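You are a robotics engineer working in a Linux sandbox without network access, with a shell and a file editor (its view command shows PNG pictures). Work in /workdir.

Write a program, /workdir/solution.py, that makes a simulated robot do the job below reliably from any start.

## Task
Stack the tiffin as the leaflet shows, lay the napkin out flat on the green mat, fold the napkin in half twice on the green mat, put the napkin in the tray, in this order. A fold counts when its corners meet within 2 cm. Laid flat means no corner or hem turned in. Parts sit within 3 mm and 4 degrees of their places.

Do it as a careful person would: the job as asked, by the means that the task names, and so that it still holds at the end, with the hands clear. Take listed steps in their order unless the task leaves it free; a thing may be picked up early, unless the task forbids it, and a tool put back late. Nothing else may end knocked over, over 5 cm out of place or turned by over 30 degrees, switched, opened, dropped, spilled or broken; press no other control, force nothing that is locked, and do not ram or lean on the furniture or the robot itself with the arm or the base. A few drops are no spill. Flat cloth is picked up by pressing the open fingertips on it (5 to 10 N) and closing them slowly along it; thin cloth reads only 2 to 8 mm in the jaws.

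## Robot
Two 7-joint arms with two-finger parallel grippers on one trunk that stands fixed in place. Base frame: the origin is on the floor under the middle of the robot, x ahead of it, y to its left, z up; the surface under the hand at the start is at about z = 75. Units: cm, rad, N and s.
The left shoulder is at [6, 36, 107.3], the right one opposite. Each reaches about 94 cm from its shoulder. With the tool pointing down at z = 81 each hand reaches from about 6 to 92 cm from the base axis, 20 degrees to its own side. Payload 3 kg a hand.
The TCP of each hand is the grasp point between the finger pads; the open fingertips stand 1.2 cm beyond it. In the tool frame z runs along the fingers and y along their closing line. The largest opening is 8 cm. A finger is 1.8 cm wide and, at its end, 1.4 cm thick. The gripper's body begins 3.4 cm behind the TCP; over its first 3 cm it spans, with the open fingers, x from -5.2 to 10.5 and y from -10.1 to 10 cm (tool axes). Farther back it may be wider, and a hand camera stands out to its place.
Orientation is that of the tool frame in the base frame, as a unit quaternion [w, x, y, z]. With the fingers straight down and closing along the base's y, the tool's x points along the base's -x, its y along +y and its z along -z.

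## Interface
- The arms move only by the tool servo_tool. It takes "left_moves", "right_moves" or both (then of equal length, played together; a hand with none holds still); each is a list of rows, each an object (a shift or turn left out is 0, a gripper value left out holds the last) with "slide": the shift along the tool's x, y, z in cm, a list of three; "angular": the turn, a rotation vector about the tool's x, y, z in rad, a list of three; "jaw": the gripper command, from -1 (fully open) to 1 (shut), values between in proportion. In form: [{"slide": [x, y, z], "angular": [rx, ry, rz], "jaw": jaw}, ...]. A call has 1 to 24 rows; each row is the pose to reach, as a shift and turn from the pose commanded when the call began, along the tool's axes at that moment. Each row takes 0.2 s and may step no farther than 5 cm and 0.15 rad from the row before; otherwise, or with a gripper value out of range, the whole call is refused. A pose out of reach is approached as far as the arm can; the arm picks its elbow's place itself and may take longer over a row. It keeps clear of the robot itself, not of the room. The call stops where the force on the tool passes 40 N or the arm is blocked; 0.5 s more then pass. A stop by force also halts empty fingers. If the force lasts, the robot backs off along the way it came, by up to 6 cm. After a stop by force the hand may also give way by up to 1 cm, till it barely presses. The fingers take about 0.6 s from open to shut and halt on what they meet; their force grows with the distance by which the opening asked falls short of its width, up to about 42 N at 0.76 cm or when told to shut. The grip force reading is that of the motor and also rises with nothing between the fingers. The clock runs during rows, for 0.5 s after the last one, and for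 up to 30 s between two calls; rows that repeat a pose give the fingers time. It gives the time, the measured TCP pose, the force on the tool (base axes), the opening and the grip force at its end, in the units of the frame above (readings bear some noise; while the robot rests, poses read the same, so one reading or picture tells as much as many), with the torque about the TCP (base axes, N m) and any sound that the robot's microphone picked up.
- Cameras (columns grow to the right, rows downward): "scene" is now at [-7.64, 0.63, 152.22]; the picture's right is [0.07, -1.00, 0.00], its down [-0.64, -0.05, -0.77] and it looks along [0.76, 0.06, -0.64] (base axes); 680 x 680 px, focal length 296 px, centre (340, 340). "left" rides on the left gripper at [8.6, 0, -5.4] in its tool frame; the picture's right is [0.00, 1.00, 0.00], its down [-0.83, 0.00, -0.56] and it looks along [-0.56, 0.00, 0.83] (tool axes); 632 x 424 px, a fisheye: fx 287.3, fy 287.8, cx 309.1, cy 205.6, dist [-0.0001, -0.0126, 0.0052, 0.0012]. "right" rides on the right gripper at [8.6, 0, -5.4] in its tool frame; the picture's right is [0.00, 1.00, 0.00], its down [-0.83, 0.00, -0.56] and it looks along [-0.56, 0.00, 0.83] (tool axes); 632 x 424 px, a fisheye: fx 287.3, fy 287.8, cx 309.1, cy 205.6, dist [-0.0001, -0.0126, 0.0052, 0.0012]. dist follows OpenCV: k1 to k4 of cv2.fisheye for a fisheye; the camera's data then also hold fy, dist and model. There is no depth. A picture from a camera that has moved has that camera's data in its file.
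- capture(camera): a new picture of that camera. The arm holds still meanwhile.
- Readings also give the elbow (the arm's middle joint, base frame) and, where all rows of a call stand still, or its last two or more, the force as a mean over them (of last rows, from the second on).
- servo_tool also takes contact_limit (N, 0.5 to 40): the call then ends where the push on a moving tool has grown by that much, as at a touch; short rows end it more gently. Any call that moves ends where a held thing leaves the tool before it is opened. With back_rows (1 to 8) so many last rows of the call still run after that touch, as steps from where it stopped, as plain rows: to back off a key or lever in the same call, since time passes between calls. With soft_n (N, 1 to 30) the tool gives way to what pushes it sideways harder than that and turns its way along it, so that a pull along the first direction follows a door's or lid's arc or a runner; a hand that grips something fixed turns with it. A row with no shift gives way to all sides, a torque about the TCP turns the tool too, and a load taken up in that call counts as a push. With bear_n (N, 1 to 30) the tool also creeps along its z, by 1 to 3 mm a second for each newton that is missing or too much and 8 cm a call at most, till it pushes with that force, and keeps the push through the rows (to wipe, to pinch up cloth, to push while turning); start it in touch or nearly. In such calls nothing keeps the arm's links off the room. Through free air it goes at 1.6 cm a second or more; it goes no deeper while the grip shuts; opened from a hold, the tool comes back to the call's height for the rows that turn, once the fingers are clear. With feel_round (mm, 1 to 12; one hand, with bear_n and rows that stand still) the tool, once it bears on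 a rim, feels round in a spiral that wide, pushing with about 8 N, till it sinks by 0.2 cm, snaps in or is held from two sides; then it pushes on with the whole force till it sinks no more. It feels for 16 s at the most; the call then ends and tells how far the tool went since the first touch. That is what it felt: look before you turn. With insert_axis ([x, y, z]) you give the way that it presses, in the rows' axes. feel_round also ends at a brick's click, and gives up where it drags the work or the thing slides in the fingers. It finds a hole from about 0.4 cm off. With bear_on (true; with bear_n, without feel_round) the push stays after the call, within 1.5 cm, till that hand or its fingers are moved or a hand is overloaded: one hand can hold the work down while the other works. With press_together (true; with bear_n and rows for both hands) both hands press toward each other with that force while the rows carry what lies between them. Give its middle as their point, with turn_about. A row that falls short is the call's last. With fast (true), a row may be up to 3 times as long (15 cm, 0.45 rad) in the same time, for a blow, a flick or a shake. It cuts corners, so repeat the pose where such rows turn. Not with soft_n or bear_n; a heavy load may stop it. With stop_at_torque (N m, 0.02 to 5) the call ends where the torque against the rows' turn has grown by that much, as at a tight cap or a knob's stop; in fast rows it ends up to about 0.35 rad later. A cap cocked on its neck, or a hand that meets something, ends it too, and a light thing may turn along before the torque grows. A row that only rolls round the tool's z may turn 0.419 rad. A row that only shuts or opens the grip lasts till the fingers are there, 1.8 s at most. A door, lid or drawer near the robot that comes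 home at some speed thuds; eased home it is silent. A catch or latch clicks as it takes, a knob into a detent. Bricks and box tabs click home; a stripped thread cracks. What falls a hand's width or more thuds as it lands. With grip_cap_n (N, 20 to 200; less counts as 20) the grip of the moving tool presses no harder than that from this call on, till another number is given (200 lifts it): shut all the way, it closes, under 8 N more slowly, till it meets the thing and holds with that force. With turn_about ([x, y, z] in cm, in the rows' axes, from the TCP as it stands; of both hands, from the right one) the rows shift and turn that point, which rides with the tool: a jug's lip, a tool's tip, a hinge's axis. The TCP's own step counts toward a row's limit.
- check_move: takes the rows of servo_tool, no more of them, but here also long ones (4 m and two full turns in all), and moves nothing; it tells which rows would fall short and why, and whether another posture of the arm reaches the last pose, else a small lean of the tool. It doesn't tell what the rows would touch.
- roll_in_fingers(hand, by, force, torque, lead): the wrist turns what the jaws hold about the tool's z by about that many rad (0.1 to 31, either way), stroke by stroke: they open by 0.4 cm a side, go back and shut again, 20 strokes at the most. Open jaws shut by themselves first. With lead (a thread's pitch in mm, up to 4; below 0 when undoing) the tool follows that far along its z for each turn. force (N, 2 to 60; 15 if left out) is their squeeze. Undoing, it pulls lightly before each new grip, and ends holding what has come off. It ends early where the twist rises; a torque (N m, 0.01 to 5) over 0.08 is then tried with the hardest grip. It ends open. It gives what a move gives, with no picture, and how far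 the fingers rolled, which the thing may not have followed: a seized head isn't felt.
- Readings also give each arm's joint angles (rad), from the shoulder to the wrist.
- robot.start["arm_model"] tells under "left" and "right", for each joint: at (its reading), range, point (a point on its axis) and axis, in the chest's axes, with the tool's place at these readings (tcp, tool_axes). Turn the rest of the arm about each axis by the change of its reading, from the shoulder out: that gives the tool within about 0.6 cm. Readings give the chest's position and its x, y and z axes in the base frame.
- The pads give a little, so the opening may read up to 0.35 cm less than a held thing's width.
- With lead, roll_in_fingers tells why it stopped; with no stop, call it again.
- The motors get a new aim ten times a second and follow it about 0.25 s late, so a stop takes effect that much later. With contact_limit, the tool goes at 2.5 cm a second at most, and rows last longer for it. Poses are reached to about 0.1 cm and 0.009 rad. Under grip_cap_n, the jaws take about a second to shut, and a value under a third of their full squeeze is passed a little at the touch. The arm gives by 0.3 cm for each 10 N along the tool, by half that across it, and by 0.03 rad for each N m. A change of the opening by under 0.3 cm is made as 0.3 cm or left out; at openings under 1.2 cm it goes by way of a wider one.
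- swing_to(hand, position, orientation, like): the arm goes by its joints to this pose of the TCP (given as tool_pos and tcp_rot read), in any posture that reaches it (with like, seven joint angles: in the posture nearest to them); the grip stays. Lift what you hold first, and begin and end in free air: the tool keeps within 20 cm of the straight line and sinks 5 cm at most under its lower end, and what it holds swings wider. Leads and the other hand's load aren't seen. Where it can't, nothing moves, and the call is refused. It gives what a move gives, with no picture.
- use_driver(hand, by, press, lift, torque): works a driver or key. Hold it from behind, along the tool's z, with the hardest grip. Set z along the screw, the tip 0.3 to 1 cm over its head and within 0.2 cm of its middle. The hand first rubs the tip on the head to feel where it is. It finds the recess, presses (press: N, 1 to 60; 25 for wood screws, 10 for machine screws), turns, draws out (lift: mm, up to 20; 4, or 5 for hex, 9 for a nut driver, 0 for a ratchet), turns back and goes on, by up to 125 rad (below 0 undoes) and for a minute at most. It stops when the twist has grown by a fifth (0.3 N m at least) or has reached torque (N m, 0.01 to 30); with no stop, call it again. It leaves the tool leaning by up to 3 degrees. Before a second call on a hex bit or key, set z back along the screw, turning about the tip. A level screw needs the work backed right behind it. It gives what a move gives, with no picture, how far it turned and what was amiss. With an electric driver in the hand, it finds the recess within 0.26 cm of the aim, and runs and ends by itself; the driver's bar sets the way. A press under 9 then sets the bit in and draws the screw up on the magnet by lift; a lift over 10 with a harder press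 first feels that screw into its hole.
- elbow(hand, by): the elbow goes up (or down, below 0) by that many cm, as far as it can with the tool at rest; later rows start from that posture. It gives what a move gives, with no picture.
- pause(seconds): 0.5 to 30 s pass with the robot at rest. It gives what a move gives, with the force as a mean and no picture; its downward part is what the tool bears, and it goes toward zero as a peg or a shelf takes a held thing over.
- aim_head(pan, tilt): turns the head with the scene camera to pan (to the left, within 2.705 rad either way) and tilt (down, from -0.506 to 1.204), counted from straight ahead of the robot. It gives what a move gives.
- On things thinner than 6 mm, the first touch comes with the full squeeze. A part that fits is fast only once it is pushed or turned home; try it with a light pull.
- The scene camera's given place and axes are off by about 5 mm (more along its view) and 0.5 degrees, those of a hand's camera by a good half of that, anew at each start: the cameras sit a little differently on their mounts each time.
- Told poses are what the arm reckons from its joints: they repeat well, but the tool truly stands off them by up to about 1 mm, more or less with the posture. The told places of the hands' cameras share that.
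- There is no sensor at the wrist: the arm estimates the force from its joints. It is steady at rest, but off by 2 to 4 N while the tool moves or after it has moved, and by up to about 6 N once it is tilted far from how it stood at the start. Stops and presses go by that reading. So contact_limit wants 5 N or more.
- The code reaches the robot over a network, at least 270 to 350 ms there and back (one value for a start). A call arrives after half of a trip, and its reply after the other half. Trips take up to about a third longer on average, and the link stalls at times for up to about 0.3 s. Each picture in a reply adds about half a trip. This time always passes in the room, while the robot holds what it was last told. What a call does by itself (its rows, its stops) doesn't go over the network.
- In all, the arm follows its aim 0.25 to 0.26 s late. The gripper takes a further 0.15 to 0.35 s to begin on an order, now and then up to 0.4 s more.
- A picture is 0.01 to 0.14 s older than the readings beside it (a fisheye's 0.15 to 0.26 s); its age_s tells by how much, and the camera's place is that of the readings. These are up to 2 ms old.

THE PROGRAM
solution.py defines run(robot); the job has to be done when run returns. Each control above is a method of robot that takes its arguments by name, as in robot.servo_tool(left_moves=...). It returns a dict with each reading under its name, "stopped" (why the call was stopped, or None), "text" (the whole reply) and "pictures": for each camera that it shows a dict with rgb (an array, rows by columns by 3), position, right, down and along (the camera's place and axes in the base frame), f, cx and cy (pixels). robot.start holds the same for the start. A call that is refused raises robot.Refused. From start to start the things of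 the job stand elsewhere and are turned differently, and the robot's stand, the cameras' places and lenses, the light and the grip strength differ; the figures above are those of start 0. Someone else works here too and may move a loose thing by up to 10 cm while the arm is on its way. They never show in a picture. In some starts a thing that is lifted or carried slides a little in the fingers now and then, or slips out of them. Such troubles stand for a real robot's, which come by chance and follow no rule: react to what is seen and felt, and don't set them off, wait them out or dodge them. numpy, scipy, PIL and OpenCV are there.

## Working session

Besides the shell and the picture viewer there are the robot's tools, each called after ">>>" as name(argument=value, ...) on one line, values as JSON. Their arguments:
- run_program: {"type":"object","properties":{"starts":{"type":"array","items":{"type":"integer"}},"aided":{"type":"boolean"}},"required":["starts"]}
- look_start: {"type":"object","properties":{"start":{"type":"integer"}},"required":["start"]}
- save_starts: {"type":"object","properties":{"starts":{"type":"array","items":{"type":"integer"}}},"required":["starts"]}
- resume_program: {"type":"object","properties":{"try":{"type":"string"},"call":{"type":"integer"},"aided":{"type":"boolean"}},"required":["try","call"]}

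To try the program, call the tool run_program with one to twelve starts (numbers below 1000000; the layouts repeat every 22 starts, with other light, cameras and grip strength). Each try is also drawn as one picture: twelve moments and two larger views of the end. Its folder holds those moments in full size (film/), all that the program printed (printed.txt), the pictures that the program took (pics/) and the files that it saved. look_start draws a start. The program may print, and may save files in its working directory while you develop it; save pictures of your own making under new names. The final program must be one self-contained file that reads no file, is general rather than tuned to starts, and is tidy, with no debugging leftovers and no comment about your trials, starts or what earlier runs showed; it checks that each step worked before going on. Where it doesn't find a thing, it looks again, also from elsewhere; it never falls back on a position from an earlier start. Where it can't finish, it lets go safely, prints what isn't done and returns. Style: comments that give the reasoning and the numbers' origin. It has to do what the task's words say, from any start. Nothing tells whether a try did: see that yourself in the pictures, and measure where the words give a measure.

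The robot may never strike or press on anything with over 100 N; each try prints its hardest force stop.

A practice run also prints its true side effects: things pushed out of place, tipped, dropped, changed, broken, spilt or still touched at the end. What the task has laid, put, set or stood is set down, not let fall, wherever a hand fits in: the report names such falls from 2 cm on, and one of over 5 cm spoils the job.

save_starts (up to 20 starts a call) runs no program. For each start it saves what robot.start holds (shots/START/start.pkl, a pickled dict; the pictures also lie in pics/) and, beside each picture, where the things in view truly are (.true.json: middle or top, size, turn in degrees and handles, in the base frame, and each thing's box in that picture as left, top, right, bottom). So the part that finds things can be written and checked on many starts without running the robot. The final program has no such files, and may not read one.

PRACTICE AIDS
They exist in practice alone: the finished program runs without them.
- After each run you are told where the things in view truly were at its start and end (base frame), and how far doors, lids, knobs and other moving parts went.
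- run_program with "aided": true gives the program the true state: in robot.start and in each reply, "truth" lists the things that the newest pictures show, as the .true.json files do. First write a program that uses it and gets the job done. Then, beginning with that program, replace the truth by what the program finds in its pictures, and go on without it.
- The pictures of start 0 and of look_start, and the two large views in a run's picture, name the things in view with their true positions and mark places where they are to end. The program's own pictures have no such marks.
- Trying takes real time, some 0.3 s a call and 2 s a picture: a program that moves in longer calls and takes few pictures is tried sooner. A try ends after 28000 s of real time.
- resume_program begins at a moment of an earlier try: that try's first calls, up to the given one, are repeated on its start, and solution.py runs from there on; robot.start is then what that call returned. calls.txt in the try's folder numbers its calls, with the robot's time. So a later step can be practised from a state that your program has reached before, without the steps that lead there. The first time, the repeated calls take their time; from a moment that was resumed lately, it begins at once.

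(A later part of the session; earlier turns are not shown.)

```bash
cd /workdir; cat src/g_cloth.py; cat src/d_cell.py
```

```text
# ---------------------------------------------------------------- handling cloth

AHEAD, LEFT = np.array([1.0, 0.0]), np.array([0.0, 1.0])
CLOTH = MAT + 0.15      # the height of fingertips that press on the napkin
SIDE_BY_SIDE = 19.5     # the least span of the hands: one's camera (10.5), the other's body (5.2) and a gap
SKIM = 0.028            # with this pitch one pad bears, and the other stands 1 to 2.5 mm higher


def by_pad(stance, spot, z, way, opening=0.0, pitch=0.0):
    """The pose that puts the tip of one pad at (spot, z) and the other pad `opening` farther along `way`.

    The stance gives the yaw and a lean across the closing line; a pitch leans the fingers along `way`.
    """
    p = pose(spot, z + 0.9 * np.linalg.norm(stance[4:]), stance[3], stance[4:] + way * pitch)
    _, y, fingers = tool_axes(p).T
    p[:3] += y * np.sign(y[:2] @ way) * opening / 2 - fingers * 1.2
    return p


def leaning(hand, yaw, poses, most=0.55):
    """The stance at this yaw that leans the least, yet reaches all of `poses(stance)` or comes nearest to it.

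    It leans across the closing line, so that both pads stay on the surface. Towards the camera it can
    lean by 0.28 only before that meets the table.
    """
    stance = pose((0, 0), 0, yaw)
    side = np.sign(heading(yaw) @ heading(azimuth(hand, poses(stance)[-1])))
    for lean in np.arange(0.0, min(most, 0.28 if side > 0 else most) + 0.01, 0.04):
        stance = pose((0, 0), 0, yaw, heading(yaw) * side * lean)
        if all(stretch(hand, p) < 70.0 for p in poses(stance)):
            break
    return stance


def within_reach(hand, xy, z, yaw):
    """A pose in free air, leaning away from the shoulder as far as the arm needs it."""
    for lean in np.arange(0.0, 0.8, 0.05):
        p = pose(xy, z, yaw, heading(azimuth(hand, xy)) * lean)
        if stretch(hand, p) < 69.5:
            break
    return p


def aloft(hand, xy, z, yaw):
    """A pose for holding the napkin up. Near the robot the fingers lean back; else the upper arm would, and turn over."""
    for lean in np.arange(0.0, 0.56, 0.05):
        p = pose(xy, z, yaw, AHEAD * -lean)
        if stretch(hand, p) > 46.0:
            break
    return p if lean else within_reach(hand, xy, z, yaw)


def paired(hand, spot, z, way, opening=0.0, pitch=0.0):
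    """A pose for working with both hands side by side, closing along `way`.

    Both cameras point to the right, away from the tiffin; near the robot the left wrist doesn't get quite round.
    """
    yaw = nearest_turn(bearing(way) + PI / 2, PI / 2, PI)
    if hand == 'left':
        yaw = min(yaw, azimuth(hand, spot) + 2.0)

    def poses(stance):
        return [by_pad(stance, spot, z, way, opening, pitch)]

    return poses(leaning(hand, yaw, poses))[0]


class Fingers:
    """Takes, lays and smooths cloth."""

    def __init__(self, cell):
        self.cell, self.arms = cell, cell.arms

    def stance(self, hands, way, poses, opening, suits=lambda hand, stance: True):
        """(hand, stance) that does best at closing along `way` in all of `poses(stance)`, or None."""
        best, best_merit = None, -math.inf
        busy = min(hands, key=lambda hand: abs(self.arms.at[hand][1]))
        for hand, half_turns in itertools.product(hands, range(-2, 3)):
            yaw = nearest_turn(bearing(way) + PI / 2, 0, PI) + half_turns * PI
            leans = [pose((0, 0), 0, yaw, heading(yaw) * lean) for lean in (-0.3, -0.15, 0.15, 0.28)]
            # Near its shoulder the forearm hangs almost straight down; a lean would make the wrist flip.
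            for stance in [leaning(hand, yaw, poses)] + leans * (stretch(hand, poses(leans[1])[0]) > 45):
                if all(reaches(hand, p) for p in poses(stance)) and suits(hand, stance):
                    gap = min(self.cell.clearance(p, opening) for p in poses(stance))
                    merit = min(gap, 1.2) - 4 * np.linalg.norm(stance[4:]) - 0.1 * abs(yaw - self.arms.at[hand][3]) \
                        - 0.9 * (hand != busy)
                    if gap > 0.3 and merit > best_merit:
                        best, best_merit = (hand, stance), merit
        return best

    def approach(self, over, opening, aside=(0.0, 0.0)):
        """Takes the hands to {hand: pose}, a little over the cloth: straight there if they are near, else from above.

        A single hand may come down so far aside, and cover the rest of its way low over the table.
        """
        arms, hand = self.arms, next(iter(over))
        if all(dist(arms.at[hand][:2], p[:2]) < 15 and abs(arms.at[hand][3] - p[3]) < 0.1 and arms.at[hand][2] < 85
               for hand, p in over.items()) and (len(over) > 1 or self.cell.out_of_the_way(OTHER[hand])):
            return arms.move({hand: [shifted(arms.at[hand], z=p[2]), p] for hand, p in over.items()}, opening=opening)
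        if len(over) > 1:
            for hand in filter(self.cell.twisted, over):
                self.cell.park(hand)
            return self.cell.fly(over, opening=opening)
        return self.cell.travel(hand, shifted(over[hand], aside), opening=opening) \
            and (not np.any(aside) or arms.go(hand, over[hand], step=3.0))

    def press(self, poses, opening, force, aside=(0.0, 0.0), slant=np.zeros(2)):
        """Sets the fingertips down in {hand: pose} and bears on them. False if they don't get there.

        Over the last 1.5 of their way down they move sideways by `slant`, which rolls a fold that way.
        """
        arms, hands, low = self.arms, list(poses), 0.5 if slant.any() else 1.2
        if not self.approach({hand: shifted(p, -slant, p[2] + 5.0) for hand, p in poses.items()}, opening, aside):
            return False
        if arms.move({hand: [shifted(p, -slant, p[2] + 2.0), shifted(p, z=p[2] + low)] for hand, p in poses.items()},
                     step=1.0, contact_limit=8):
            arms.touch(hands, min(p[2] for p in poses.values()) - 0.8)
        return all(arms.at[hand][2] < p[2] + 3.0 for hand, p in poses.items()) \
            and arms.jaws(hands, None, None, None, bear_n=force)

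    def gather(self, poses, opening, drifts, aside=(0.0, 0.0)):
        """Presses the open fingers on the cloth and shuts them slowly. True if every hand then holds some.

        A hand follows its drift by half of what it closes: so the pad on that side stays where it is.
        The jaws go in steps of 0.3, and from 1.3 in one, as they cannot make finer ones.
        """
        arms = self.arms

        def closed(hand, start, width):
            return shifted(arms.at[hand], drifts[hand] * (start - width) / 2 * (start > 1.3))

        if not self.press(poses, opening, 7, aside):
            return False
        for _ in range(6):
            width = max(arms.width(hand) for hand in poses)
            widths = [*np.arange(width - 0.3, 1.3, -0.3)[:21], 0, 0, 0]
            if not arms.play({hand: [(closed(hand, width, w), w) for w in widths] for hand in poses}, bear_n=7):
                arms.jaws(poses, None, None, None, None, bear_n=7)      # a stop takes the push off
            elif max(arms.width(hand) for hand in poses) < 0.6:
                break
        return all(arms.holds(hand) and arms.width(hand) < 2.0 for hand in poses)

    def hang_up(self, left, height, most=30.0):
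        """Lifts what both hands hold, takes the left hand to that place and the right one beside it, and draws
        the cloth taut, which undoes the creases between them. Gives their span."""
        arms = self.arms
        arms.move({hand: [within_reach(hand, arms.at[hand][:2], MAT + 8.0, arms.at[hand][3]),
                          aloft(hand, arms.at[hand][:2], MAT + height, arms.at[hand][3])] for hand in HANDS}, step=3.0)
        start, line = dict(arms.at), arms.at['left'][:2] - arms.at['right'][:2]
        span, ways = max(np.linalg.norm(line), SIDE_BY_SIDE), {hand: [] for hand in HANDS}
        for share in (0.33, 0.67, 1.0):
            spot = start['left'][:2] + (left - start['left'][:2]) * share
            line_now = heading(bearing(line) + (PI / 2 - bearing(line)) * share) * span
            for hand, xy in zip(HANDS, (spot, spot - line_now)):
                yaw = start[hand][3] + (paired(hand, xy, MAT + height, AHEAD)[3] - start[hand][3]) * share
                ways[hand].append(aloft(hand, xy, MAT + height, yaw))
        arms.move(ways, step=3.0)
        # A hem is taut at about 23. A diagonal goes on giving, and past 30 the napkin narrows to a rope.
        slack = arms.go('right', shifted(arms.at['right'], LEFT * min(span - most, 0.0)), step=0.35, contact_limit=5)
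        return max(dist(arms.at['left'][:2], arms.at['right'][:2]) - 0.7 * (not slack), SIDE_BY_SIDE)

    def let_go(self, hand):
        self.arms.jaws([hand], 2.5, 4.5, 4.5)
        self.arms.rise([hand], TABLE + 12, step=2.5)

    def lay(self, poses_at, hang, run_up):
        """Lays what hangs `hang` below the fingertips, so that it trails out flat behind them.

        `poses_at(back, height, pitch)` gives {hand: pose} that far short of the end and over the surface.
        """
        arms = self.arms
        start = poses_at(hang + run_up, hang + 3.0, 0.0)
        arms.move({hand: [shifted(arms.at[hand], z=p[2]), p, p, p, p] for hand, p in start.items()}, step=2.5)
        path = [poses_at(*point) for point in ((hang + run_up - 1.0, hang + 1.0, 0.0), (0.57 * hang, 0.48 * hang, 0.6),
                                               (3.0, 2.8, 0.9), (0.0, 1.3, 1.0))]
        return all(arms.holds(hand) for hand in start) \
            and arms.move({hand: [poses[hand] for poses in path] for hand in start}, step=1.5) \
            and all(arms.holds(hand) for hand in start)

    def sweep(self, poses_at, run, opening=4.5):
        """Lets go of what has been laid and tips the pleat that was held forward, with the trailing pad.

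        `poses_at(ahead, height, opening)` gives {hand: pose} with that pad so far on and over the surface.
        """
        arms = self.arms
        path = [(poses_at(0.0, 1.5, w), w) for w in (1.5, (1.5 + opening) / 2, opening, opening, opening)]
        path += [(poses_at(ahead, 1.3, opening), None) for ahead in np.linspace(0, run, math.ceil(run / 0.8) + 1)[1:]]
        hands = list(path[0][0])
        arms.play({hand: [(poses[hand], w) for poses, w in path] for hand in hands})
        arms.touch(hands, min(arms.at[hand][2] for hand in hands) - 1.5)
        arms.jaws(hands, None, None, None, bear_n=6)
        lift = [poses_at(run - 0.3, 2.5, opening), poses_at(run - 2.0, 6.5, opening)]
        arms.move({hand: [poses[hand] for poses in lift] for hand in hands}, step=2.0)

    def open_on(self, poses_at, first, last):
        """Sets the fingertips down and opens them from one width to another; `poses_at(opening)` gives {hand: pose}."""
        arms, start = self.arms, poses_at(first)
        if not self.press(start, first, 6):
            return False
        # The jaws follow their orders two rows later than the arm, so the arm gets its own that much later.
        widths = [*np.arange(max(first + 0.5, 1.3), last, 0.5), last, last, last]
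        path = [poses_at(late) for late in [first, first] + widths]
        arms.play({hand: [(arms.at[hand] + poses[hand] - p, w) for poses, w in zip(path, widths)]
                   for hand, p in start.items()}, bear_n=6)
        arms.rise(start, max(p[2] for p in start.values()) + 4.3, step=1.5)
        return True

    def stroke(self, pin, way, first, last, pitch=0.0, z=CLOTH):
        """Pins the cloth with one pad and strokes it along `way` with the other, from one opening to another.

        Level, the stroking pad draws a pleat out. With a slight pitch it skims over flat cloth,
        so that it can't drag that along, and turns over only what lies folded back or stands up.
        """
        plan = self.stance(HANDS, way, lambda stance: [by_pad(stance, pin, z, way, w, pitch) for w in (first, last)], last)
        return bool(plan) and self.open_on(lambda w: {plan[0]: by_pad(plan[1], pin, z, way, w, pitch)}, first, last)

    def dab(self, spot, way, opening, z, slant):
        """Presses a fold down with both pads. They come in at a slant, so that it rolls outwards and not back."""
        def poses(stance):
            return [by_pad(stance, spot - way * opening / 2, z, way, opening)]

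        plan = self.stance(HANDS, way, poses, opening)
        if plan:
            self.press({plan[0]: poses(plan[1])[0]}, opening, 8, slant=slant)
            self.arms.rise([plan[0]], z + 5.8, step=1.5)

    def drag(self, spot, shift, z=CLOTH):
        """Bears on the cloth with the shut fingers and slides it along. False if no hand can."""
        for way in (AHEAD, LEFT, unit(AHEAD + LEFT), unit(AHEAD - LEFT)):
            def poses(stance):
                return [by_pad(stance, xy, z, way) for xy in (spot, spot + shift)]

            plan = self.stance(HANDS, way, poses, 0.0)
            if plan and self.slide(plan[0], poses(plan[1])[0], shift):
                return True
        return False

    def slide(self, hand, p, shift):
        """Bears down with the shut fingers in this pose and moves on by `shift`. False if they don't get there."""
        if not self.press({hand: p}, 0.0, 5):
            return False
        self.arms.go(hand, shifted(self.arms.at[hand], shift), step=0.6, bear_n=5)
        self.arms.rise([hand], p[2] + 4.3, step=1.5, opening=1.5)
        return True

    def put_down(self, hands=HANDS):
        """Lowers whatever the hands hold to the mat, lets go and takes them out of the way."""
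        arms = self.arms
        for hand in sorted(hands, key=arms.holds):
            if arms.holds(hand) and arms.at[hand][2] > TABLE + 8 and not arms.holds(OTHER[hand]) or \
                    arms.holds(hand) and hand == 'left' and arms.at[hand][1] > self.cell.mat[1] + 12:
                low = pose(self.cell.mat[:2] - (12, 0), MAT + 3.0, azimuth(hand, self.cell.mat[:2]))
                arms.go(hand, within_reach(hand, arms.at[hand][:2], TABLE + 40, arms.at[hand][3]),
                        within_reach(hand, low[:2] + (12, 0), TABLE + 40, low[3]), low, step=3.0)
            if arms.holds(hand) or arms.at[hand][2] < TABLE + 8:
                self.let_go(hand)
            self.cell.park(hand)


# ---------------------------------------------------------------- the robot at its table

OVER = 97.0     # a hand at this height clears the stacked tiffin (90.5), even with a tin (4.6) hanging from it


def hand_boxes(opening):
    """Middles and half sizes of boxes round the fingers, knuckles, body, camera and wrist (tool frame)."""
    y = opening / 2
    spans = np.array([((-1.0, 1.0), (-y - 1.5, y + 1.5), (-1.0, 1.2)),
                      ((-1.3, 1.3), (-y - 3.6, y + 3.6), (-3.4, -1.0)),
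                      ((-5.2, 5.2), (-10.1, 10.1), (-13.0, -3.4)),
                      ((5.2, 10.5), (-3.5, 3.5), (-10.0, -3.4)),
                      ((-6.0, 6.0), (-6.0, 6.0), (-30.0, -13.0))])
    return spans.mean(2), np.ptp(spans, axis=2) / 2


def gap_to(points, p, opening):
    """The least distance from the points to a hand in this pose."""
    middles, halves = hand_boxes(opening)
    beyond = np.abs(((points - p[:3]) @ tool_axes(p))[:, None] - middles) - halves
    return np.linalg.norm(np.maximum(beyond, 0.0), axis=-1).min()


def hands_gap(p, q):
    """The distance between hands in these poses. The robot asks for 3."""
    points = np.concatenate([middle + half * box_points(*[(-1, 1)] * 3, count=(5, 9, 3)) for middle, half in zip(*hand_boxes(8))])
    return gap_to(q[:3] + points @ tool_axes(q).T, p, 8)


def reaches(hand, p):
    """The arm is not quite straight, and its last joint (-3.65 to 2.08 on the left) is off its stops."""
    return stretch(hand, p) < 70.5 and -3.3 < SIDE[hand] * (p[3] - azimuth(hand, p)) < 1.85


class Cell:
    """Takes pictures, knows what stands where, and keeps the hands clear of it."""

    def __init__(self, robot):
        self.arms = Arms(robot)
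        self.mounts = {hand: np.zeros(6) for hand in HANDS}
        self.mat = None
        self.obstacles = {}

    def picture(self, hand):
        data = self.arms.robot.capture(camera=hand)['pictures'][hand]
        return Picture(data, self.arms.at[hand], self.arms.width(hand), self.mounts[hand])

    def clearance(self, p, opening, ignore=()):
        """The least distance from a hand in this pose to the known things, and from its body to the table."""
        points = np.concatenate([points for name, points in self.obstacles.items() if name not in ignore])
        (middles, halves), up = hand_boxes(opening), tool_axes(p)[2]
        return min(gap_to(points, p, opening), p[2] + (middles @ up - halves @ np.abs(up))[2:].min() - TABLE)

    @staticmethod
    def parked(hand):
        """Nearer than 55 to the shoulder, the upper arm would stand upright and could turn over."""
        return pose((56.0, 66.0 * SIDE[hand]), 102.0)

    def out_of_the_way(self, hand):
        return dist(self.arms.at[hand][:3], self.parked(hand)[:3]) < 2

    def twisted(self, hand):
        """Whether the shoulder or the wrist has turned over, and would soon run into a stop."""
        joints = self.arms.reply[hand + '_joint angles']
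        return abs(joints[2]) > 1.1 or abs(joints[4]) > 1.5 or joints[5] < 0

    def park(self, hand):
        """Takes the hand out to its side, where it is swung back if it is twisted."""
        arms, goal = self.arms, self.parked(hand)
        if not self.out_of_the_way(hand) and not self.fly({hand: goal}) and arms.at[hand][2] < OVER - 1:
            # What blocks the way up is the other arm.
            arms.go(hand, shifted(arms.at[hand], (-4.0, 7.0 * SIDE[hand]), max(arms.at[hand][2], TABLE + 9)))
            self.fly({hand: goal})
        clear = arms.at[hand][2] > OVER - 1 and arms.at[hand][0] < 70       # a swing strays by up to 20 and sinks by 5
        if clear and (self.twisted(hand) or not self.out_of_the_way(hand)):
            arms.call(arms.robot.swing_to, {hand: goal}, hand=hand, position=goal[:3].tolist(), orientation=[0, 0, 1, 0],
                      like=[azimuth(hand, goal), 0.2, 0, 2.0, 0, 1.0, azimuth(hand, goal)])

    def fly(self, goals, **options):
        """Takes the hands up, across and down to {hand: pose}."""
        arms = self.arms
        if 'opening' in options and min(arms.at[hand][2] for hand in goals) < TABLE + 8:
            arms.rise(goals, TABLE + 9)     # the fingers move only clear of things
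        return arms.move({hand: [shifted(p, z=max(p[2], OVER)) for p in (arms.at[hand], goal)] + [goal]
                          for hand, goal in goals.items()}, **options)

    def travel(self, hand, goal, **options):
        """Takes one hand to the goal. The other gets out of the way first, unless it holds something."""
        if self.twisted(hand) and not self.arms.holds(hand):
            self.park(hand)
        if not self.arms.holds(OTHER[hand]):
            self.park(OTHER[hand])
        return self.fly({hand: goal}, **options)

    def look(self, hand, target, height=30.0, turn=0.0, back=9.0):
        self.travel(hand, view_pose(hand, np.asarray(target, float), height, turn, back), opening=8)
        return self.picture(hand)

    def survey(self):
        """Finds the mat and, by its edges seen from several sides, how the hands' cameras are mounted."""
        for hand, y in (('left', 8), ('right', -25), ('left', 40), ('right', 0)):
            mat = rough_mat(self.look(hand, (64, y), 38, back=14))
            if mat is None:
                continue
            views = {hand: self.mat_views(hand, mat) for hand in (hand, OTHER[hand])}
            self.mat, self.mounts, quality = calibrate(views, mat)
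            if quality > 0.7:
                break
        else:
            raise GiveUp('the green mat is not to be seen')
        # The leaflet stands right behind the mat, is up to 4 cm wider on a side and leans back 0.6 cm a cm.
        leaflet = box_points((0, 0), (-23, 23), (0, 27), count=(1, 24, 14))
        leaflet[:, 0] = self.mat[3] / 2 + 0.4 + 0.6 * leaflet[:, 2]
        self.obstacles['leaflet'] = turned(leaflet, self.mat[2]) + lifted(self.mat[:2], TABLE)

    def mat_views(self, hand, mat):
        """Two views from above and two from close by: only near and far together tell a shift from a turn."""
        pictures = [self.look(hand, mat[:2], turn=turn) for turn in (-SIDE[hand], SIDE[hand])]
        near_edge = mat[:2] - heading(mat[2]) * (mat[3] / 2 - 1)
        for turn in (0.8, -0.8):
            low = pose(near_edge, MAT + 5, mat[2] + turn)
            if len(pictures) == 2:
                self.travel(hand, low)
            else:
                self.arms.go(hand, low)
            pictures.append(self.picture(hand))
        return pictures
```

```bash
cd /workdir; for s in 182 212 192; do echo == $s; grep -v tpic runs/077_start$s/log.txt | grep -B8 -m1 '^> fold_along' | cut -c1-220; head -12 runs/077_start$s/log.txt | cut -c1-250; done
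```

```text
== 182
   . lay True (0.2 0.21)
  pic20 l t381 76.0,25.2,0.3 76.5,24.1,0.5 75.8,-3.2,1.0 75.6,-2.3,0.1 open 0.5 top 1.1 sides [ 1.2 27.3  1.3 27.5] max 28.4
strip [64.21 24.29 63.42 -2.11 76.36 -3.04 76.63 24.76] [26.42 12.97 27.8  12.43] [0.29 0.12 0.22 0.79] 0.51 S 1.0 -0.52 [76.21 -3.03 76.38 24.22]
PASS 1 [-0.02  0.79  0.53  0.46  0.  ] t381
   @ ironed
  pic21 l t399 76.0,25.2,0.3 76.4,23.9,0.7 75.9,-3.1,0.7 75.5,-2.4,0.1 open 0.5 top 1.0 sides [ 1.4 27.   1.  27.6] max 28.3
   @ ironed
  pic22 l t419 76.0,25.1,0.3 76.5,23.9,0.5 75.9,-3.1,0.7 75.5,-2.4,0.1 open 0.5 top 1.1 sides [ 1.3 27.   1.  27.5] max 28.2
> fold_along t419
  tpic1 l t6 ((rice tin [54.4 50.8 77.3]) (dal tin [72.6 37.  77.3]) (stew tin [68.7 54.4 77.3]) (tiffin lid [86.  46.7 76.7]) (tiffin carrier [58.7 37.  82. ]))
  tpic2 l t9 ((rice tin [54.4 50.8 77.3]) (dal tin [72.6 37.  77.3]) (stew tin [68.7 54.4 77.3]) (tiffin lid [86.  46.7 76.7]) (tiffin carrier [58.7 37.  82. ]))
  tpic3 l t14 ((rice tin [54.4 50.8 77.3]) (dal tin [72.6 37.  77.3]) (stew tin [68.7 54.4 77.3]) (tiffin lid [86.  46.7 76.7]) (tiffin carrier [58.7 37.  82. ]))
  tpic4 l t18 ((rice tin [54.4 50.8 77.3]) (dal tin [72.6 37.  77.3]) (stew tin [68.7 54.4 77.3]) (tiffin lid [86.  46.7 76.7]) (tiffin carrier [58.7 37.  82. ]))
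  tpic5 l t22 ((rice tin [54.4 50.8 77.3]) (dal tin [72.6 37.  77.3]) (stew tin [68.7 54.4 77.3]) (tiffin lid [86.  46.7 76.7]) (tiffin carrier [58.7 37.  82. ]))
  tpic6 r t32 ((rice tin [54.4 50.8 77.3]) (dal tin [72.6 37.  77.3]) (stew tin [68.7 54.4 77.3]) (tiffin lid [86.  46.7 76.7]) (spice box lid [73.5 79.  76.8]) (tiffin carrier [58.7 37.  82. ]))
  tpic7 r t37 ((rice tin [54.4 50.8 77.3]) (dal tin [72.6 37.  77.3]) (stew tin [68.7 54.4 77.3]) (tiffin lid [86.  46.7 76.7]) (tiffin carrier [58.7 37.  82. ]) (spice box lid [73.5 79.  76.8]))
  tpic8 r t41 ((rice tin [54.4 50.8 77.3]) (dal tin [72.6 37.  77.3]) (stew tin [68.7 54.4 77.3]) (tiffin lid [86.  46.7 76.7]) (tiffin carrier [58.7 37.  82. ]) (spice box lid [73.5 79.  76.8]))
  tpic9 r t46 ((rice tin [54.4 50.8 77.3]) (dal tin [72.6 37.  77.3]) (stew tin [68.7 54.4 77.3]) (tiffin lid [86.  46.7 76.7]) (tiffin carrier [58.7 37.  82. ]) (spice box lid [73.5 79.  76.8]))
   SWING right (0.52 0.3 -1.13 2.02 0.32 1.01 -0.76)
  tpic10 l t59 ((rice tin [54.4 50.8 77.3]) (dal tin [72.6 37.  77.3]) (stew tin [68.7 54.4 77.3]) (tiffin lid [86.  46.7 76.7]) (tiffin carrier [58.7 37.  82. ]) (spice box lid [73.5 79.  76.8]))
  tpic11 l t63 ((rice tin [54.4 50.8 77.3]) (dal tin [72.6 37.  77.3]) (stew tin [68.7 54.4 77.3]) (tiffin lid [86.  46.7 76.7]) (tiffin carrier [58.7 37.  82. ]))
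== 212
   . lay True (0.22 0.22)
  pic20 r t394 75.4,-12.8,1.5 74.9,-12.3,1.0 75.7,15.2,0.5 75.8,13.9,1.4 open 0.5 top 1.5 sides [ 0.9 27.5  1.6 26.7] max 28.0
strip [ 63.01  14.42  62.58 -11.99  75.52 -12.8   76.43  14.9 ] [26.41 12.96 27.71 13.42] [0.16 0.08 0.09 0.83] 0.51 S 1.0 -0.41 [ 75.62 -12.95  76.32  14.63]
PASS 1 [0.33 0.72 0.55 0.47 0.  ] t394
   @ ironed
  pic21 r t411 75.4,-13.0,1.1 75.1,-12.4,0.8 75.7,15.2,0.6 75.7,13.9,1.6 open 0.5 top 1.6 sides [ 0.7 27.6  1.6 26.9] max 28.2
   @ ironed
  pic22 l t435 75.4,-13.0,1.2 75.1,-12.4,0.9 75.8,15.2,0.3 76.0,14.1,1.2 open 0.5 top 1.2 sides [ 0.7 27.6  1.4 27.1] max 28.2
> fold_along t435
  tpic1 l t5 ((rice tin [49.9 41.2 77.3]) (dal tin [72.5 27.  77.3]) (stew tin [68.5 40.7 77.3]) (tiffin lid [83.7 33.  76.7]) (tiffin carrier [58.7 27.  82. ]))
  tpic2 l t9 ((rice tin [49.9 41.2 77.3]) (dal tin [72.5 27.  77.3]) (stew tin [68.5 40.7 77.3]) (tiffin lid [83.7 33.  76.7]) (tiffin carrier [58.7 27.  82. ]))
  tpic3 l t14 ((rice tin [49.9 41.2 77.3]) (dal tin [72.5 27.  77.3]) (stew tin [68.5 40.7 77.3]) (tiffin lid [83.7 33.  76.7]) (tiffin carrier [58.7 27.  82. ]))
  tpic4 l t18 ((rice tin [49.9 41.2 77.3]) (dal tin [72.5 27.  77.3]) (stew tin [68.5 40.7 77.3]) (tiffin lid [83.7 33.  76.7]) (tiffin carrier [58.7 27.  82. ]))
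  tpic5 l t22 ((rice tin [49.9 41.2 77.3]) (dal tin [72.5 27.  77.3]) (stew tin [68.5 40.7 77.3]) (tiffin lid [83.7 33.  76.7]) (tiffin carrier [58.7 27.  82. ]))
  tpic6 r t32 ((rice tin [49.9 41.2 77.3]) (dal tin [72.5 27.  77.3]) (stew tin [68.5 40.7 77.3]) (tiffin lid [83.7 33.  76.7]) (spice box lid [73.5 69.  76.8]) (tiffin carrier [58.7 27.  82. ]))
  tpic7 r t37 ((rice tin [49.9 41.2 77.3]) (dal tin [72.5 27.  77.3]) (stew tin [68.5 40.7 77.3]) (tiffin lid [83.7 33.  76.7]) (spice box lid [73.5 69.  76.8]) (tiffin carrier [58.7 27.  82. ]))
  tpic8 r t42 ((rice tin [49.9 41.2 77.3]) (dal tin [72.5 27.  77.3]) (stew tin [68.5 40.7 77.3]) (tiffin lid [83.7 33.  76.7]) (tiffin carrier [58.7 27.  82. ]) (spice box lid [73.5 69.  76.8]))
  tpic9 r t46 ((rice tin [49.9 41.2 77.3]) (dal tin [72.5 27.  77.3]) (stew tin [68.5 40.7 77.3]) (tiffin lid [83.7 33.  76.7]) (tiffin carrier [58.7 27.  82. ]) (spice box lid [73.5 69.  76.8]))
  tpic10 l t56 ((rice tin [49.9 41.2 77.3]) (dal tin [72.5 27.  77.3]) (stew tin [68.5 40.7 77.3]) (tiffin lid [83.7 33.  76.7]) (tiffin carrier [58.7 27.  82. ]) (spice box lid [73.5 69.  76.8]))
  tpic11 l t60 ((rice tin [49.9 41.2 77.3]) (dal tin [72.5 27.  77.3]) (stew tin [68.5 40.7 77.3]) (tiffin lid [83.7 33.  76.7]) (tiffin carrier [58.7 27.  82. ]))
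  tpic12 l t64 ((rice tin [49.9 41.2 77.3]) (dal tin [72.5 27.  77.3]) (stew tin [68.5 40.7 77.3]) (tiffin lid [83.7 33.  76.7]) (tiffin carrier [58.7 27.  82. ]))
== 192
   . lay True (0.2 0.2)
  pic23 l t562 75.7,24.9,0.7 75.8,24.3,1.7 76.2,-2.9,1.3 76.1,-2.3,0.1 open 0.49 top 1.7 sides [ 1.2 27.2  1.3 27.2] max 27.8
strip [64.01 24.11 64.01 -2.32 76.51 -2.98 76.51 24.89] [26.43 12.52 27.88 12.53] [0.33 0.03 0.26 0.76] 0.37 S 1.0 -0.22 [76.45 -3.05 76.43 24.53]
PASS 1 [-0.36  0.84  0.5   0.34  0.  ] t562
   @ ironed
  pic24 l t579 75.7,24.9,0.7 75.7,24.1,1.7 76.0,-2.9,0.8 76.1,-2.4,0.1 open 0.49 top 1.7 sides [ 1.3 27.   0.9 27.3] max 27.8
   @ ironed
  pic25 l t599 75.7,25.0,0.6 75.9,24.2,1.4 76.0,-2.9,0.8 76.1,-2.4,0.1 open 0.49 top 1.5 sides [ 1.1 27.1  0.9 27.4] max 27.9
> fold_along t599
  tpic1 l t8 ((rice tin [45.  51.1 77.3]) (dal tin [71.7 37.2 77.3]) (stew tin [66.4 53.2 77.3]) (tiffin lid [80.6 49.7 76.7]) (tiffin carrier [58.7 37.  82. ]))
  tpic2 l t11 ((rice tin [45.  51.1 77.3]) (dal tin [71.7 37.2 77.3]) (stew tin [66.4 53.2 77.3]) (tiffin lid [80.6 49.7 76.7]) (tiffin carrier [58.7 37.  82. ]))
  tpic3 l t16 ((rice tin [45.  51.1 77.3]) (dal tin [71.7 37.2 77.3]) (stew tin [66.4 53.2 77.3]) (tiffin lid [80.6 49.7 76.7]) (tiffin carrier [58.7 37.  82. ]))
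  tpic4 l t20 ((rice tin [45.  51.1 77.3]) (dal tin [71.7 37.2 77.3]) (stew tin [66.4 53.2 77.3]) (tiffin lid [80.6 49.7 76.7]) (tiffin carrier [58.7 37.  82. ]))
  tpic5 l t24 ((rice tin [45.  51.1 77.3]) (dal tin [71.7 37.2 77.3]) (stew tin [66.4 53.2 77.3]) (tiffin lid [80.6 49.7 76.7]) (tiffin carrier [58.7 37.  82. ]))
  tpic6 r t34 ((rice tin [45.  51.1 77.3]) (dal tin [71.7 37.2 77.3]) (stew tin [66.4 53.2 77.3]) (tiffin lid [80.6 49.7 76.7]) (spice box lid [73.5 79.  76.8]) (tiffin carrier [58.7 37.  82. ]))
  tpic7 r t39 ((rice tin [45.  51.1 77.3]) (dal tin [71.7 37.2 77.3]) (stew tin [66.4 53.2 77.3]) (tiffin lid [80.6 49.7 76.7]) (tiffin carrier [58.7 37.  82. ]) (spice box lid [73.5 79.  76.8]))
  tpic8 r t44 ((rice tin [45.  51.1 77.3]) (dal tin [71.7 37.2 77.3]) (stew tin [66.4 53.2 77.3]) (tiffin lid [80.6 49.7 76.7]) (tiffin carrier [58.7 37.  82. ]) (spice box lid [73.5 79.  76.8]))
  tpic9 r t48 ((rice tin [45.  51.1 77.3]) (dal tin [71.7 37.2 77.3]) (stew tin [66.4 53.2 77.3]) (tiffin lid [80.6 49.7 76.7]) (tiffin carrier [58.7 37.  82. ]) (spice box lid [73.5 79.  76.8]))
  tpic10 l t59 ((rice tin [45.  51.1 77.3]) (dal tin [71.7 37.2 77.3]) (stew tin [66.4 53.2 77.3]) (tiffin lid [80.6 49.7 76.7]) (tiffin carrier [58.7 37.  82. ]) (spice box lid [73.5 79.  76.8]))
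  tpic11 l t63 ((rice tin [45.  51.1 77.3]) (dal tin [71.7 37.2 77.3]) (stew tin [66.4 53.2 77.3]) (tiffin lid [80.6 49.7 76.7]) (tiffin carrier [58.7 37.  82. ]))
  tpic12 l t67 ((rice tin [45.  51.1 77.3]) (dal tin [71.7 37.2 77.3]) (stew tin [66.4 53.2 77.3]) (tiffin lid [80.6 49.7 76.7]) (tiffin carrier [58.7 37.  82. ]))
```

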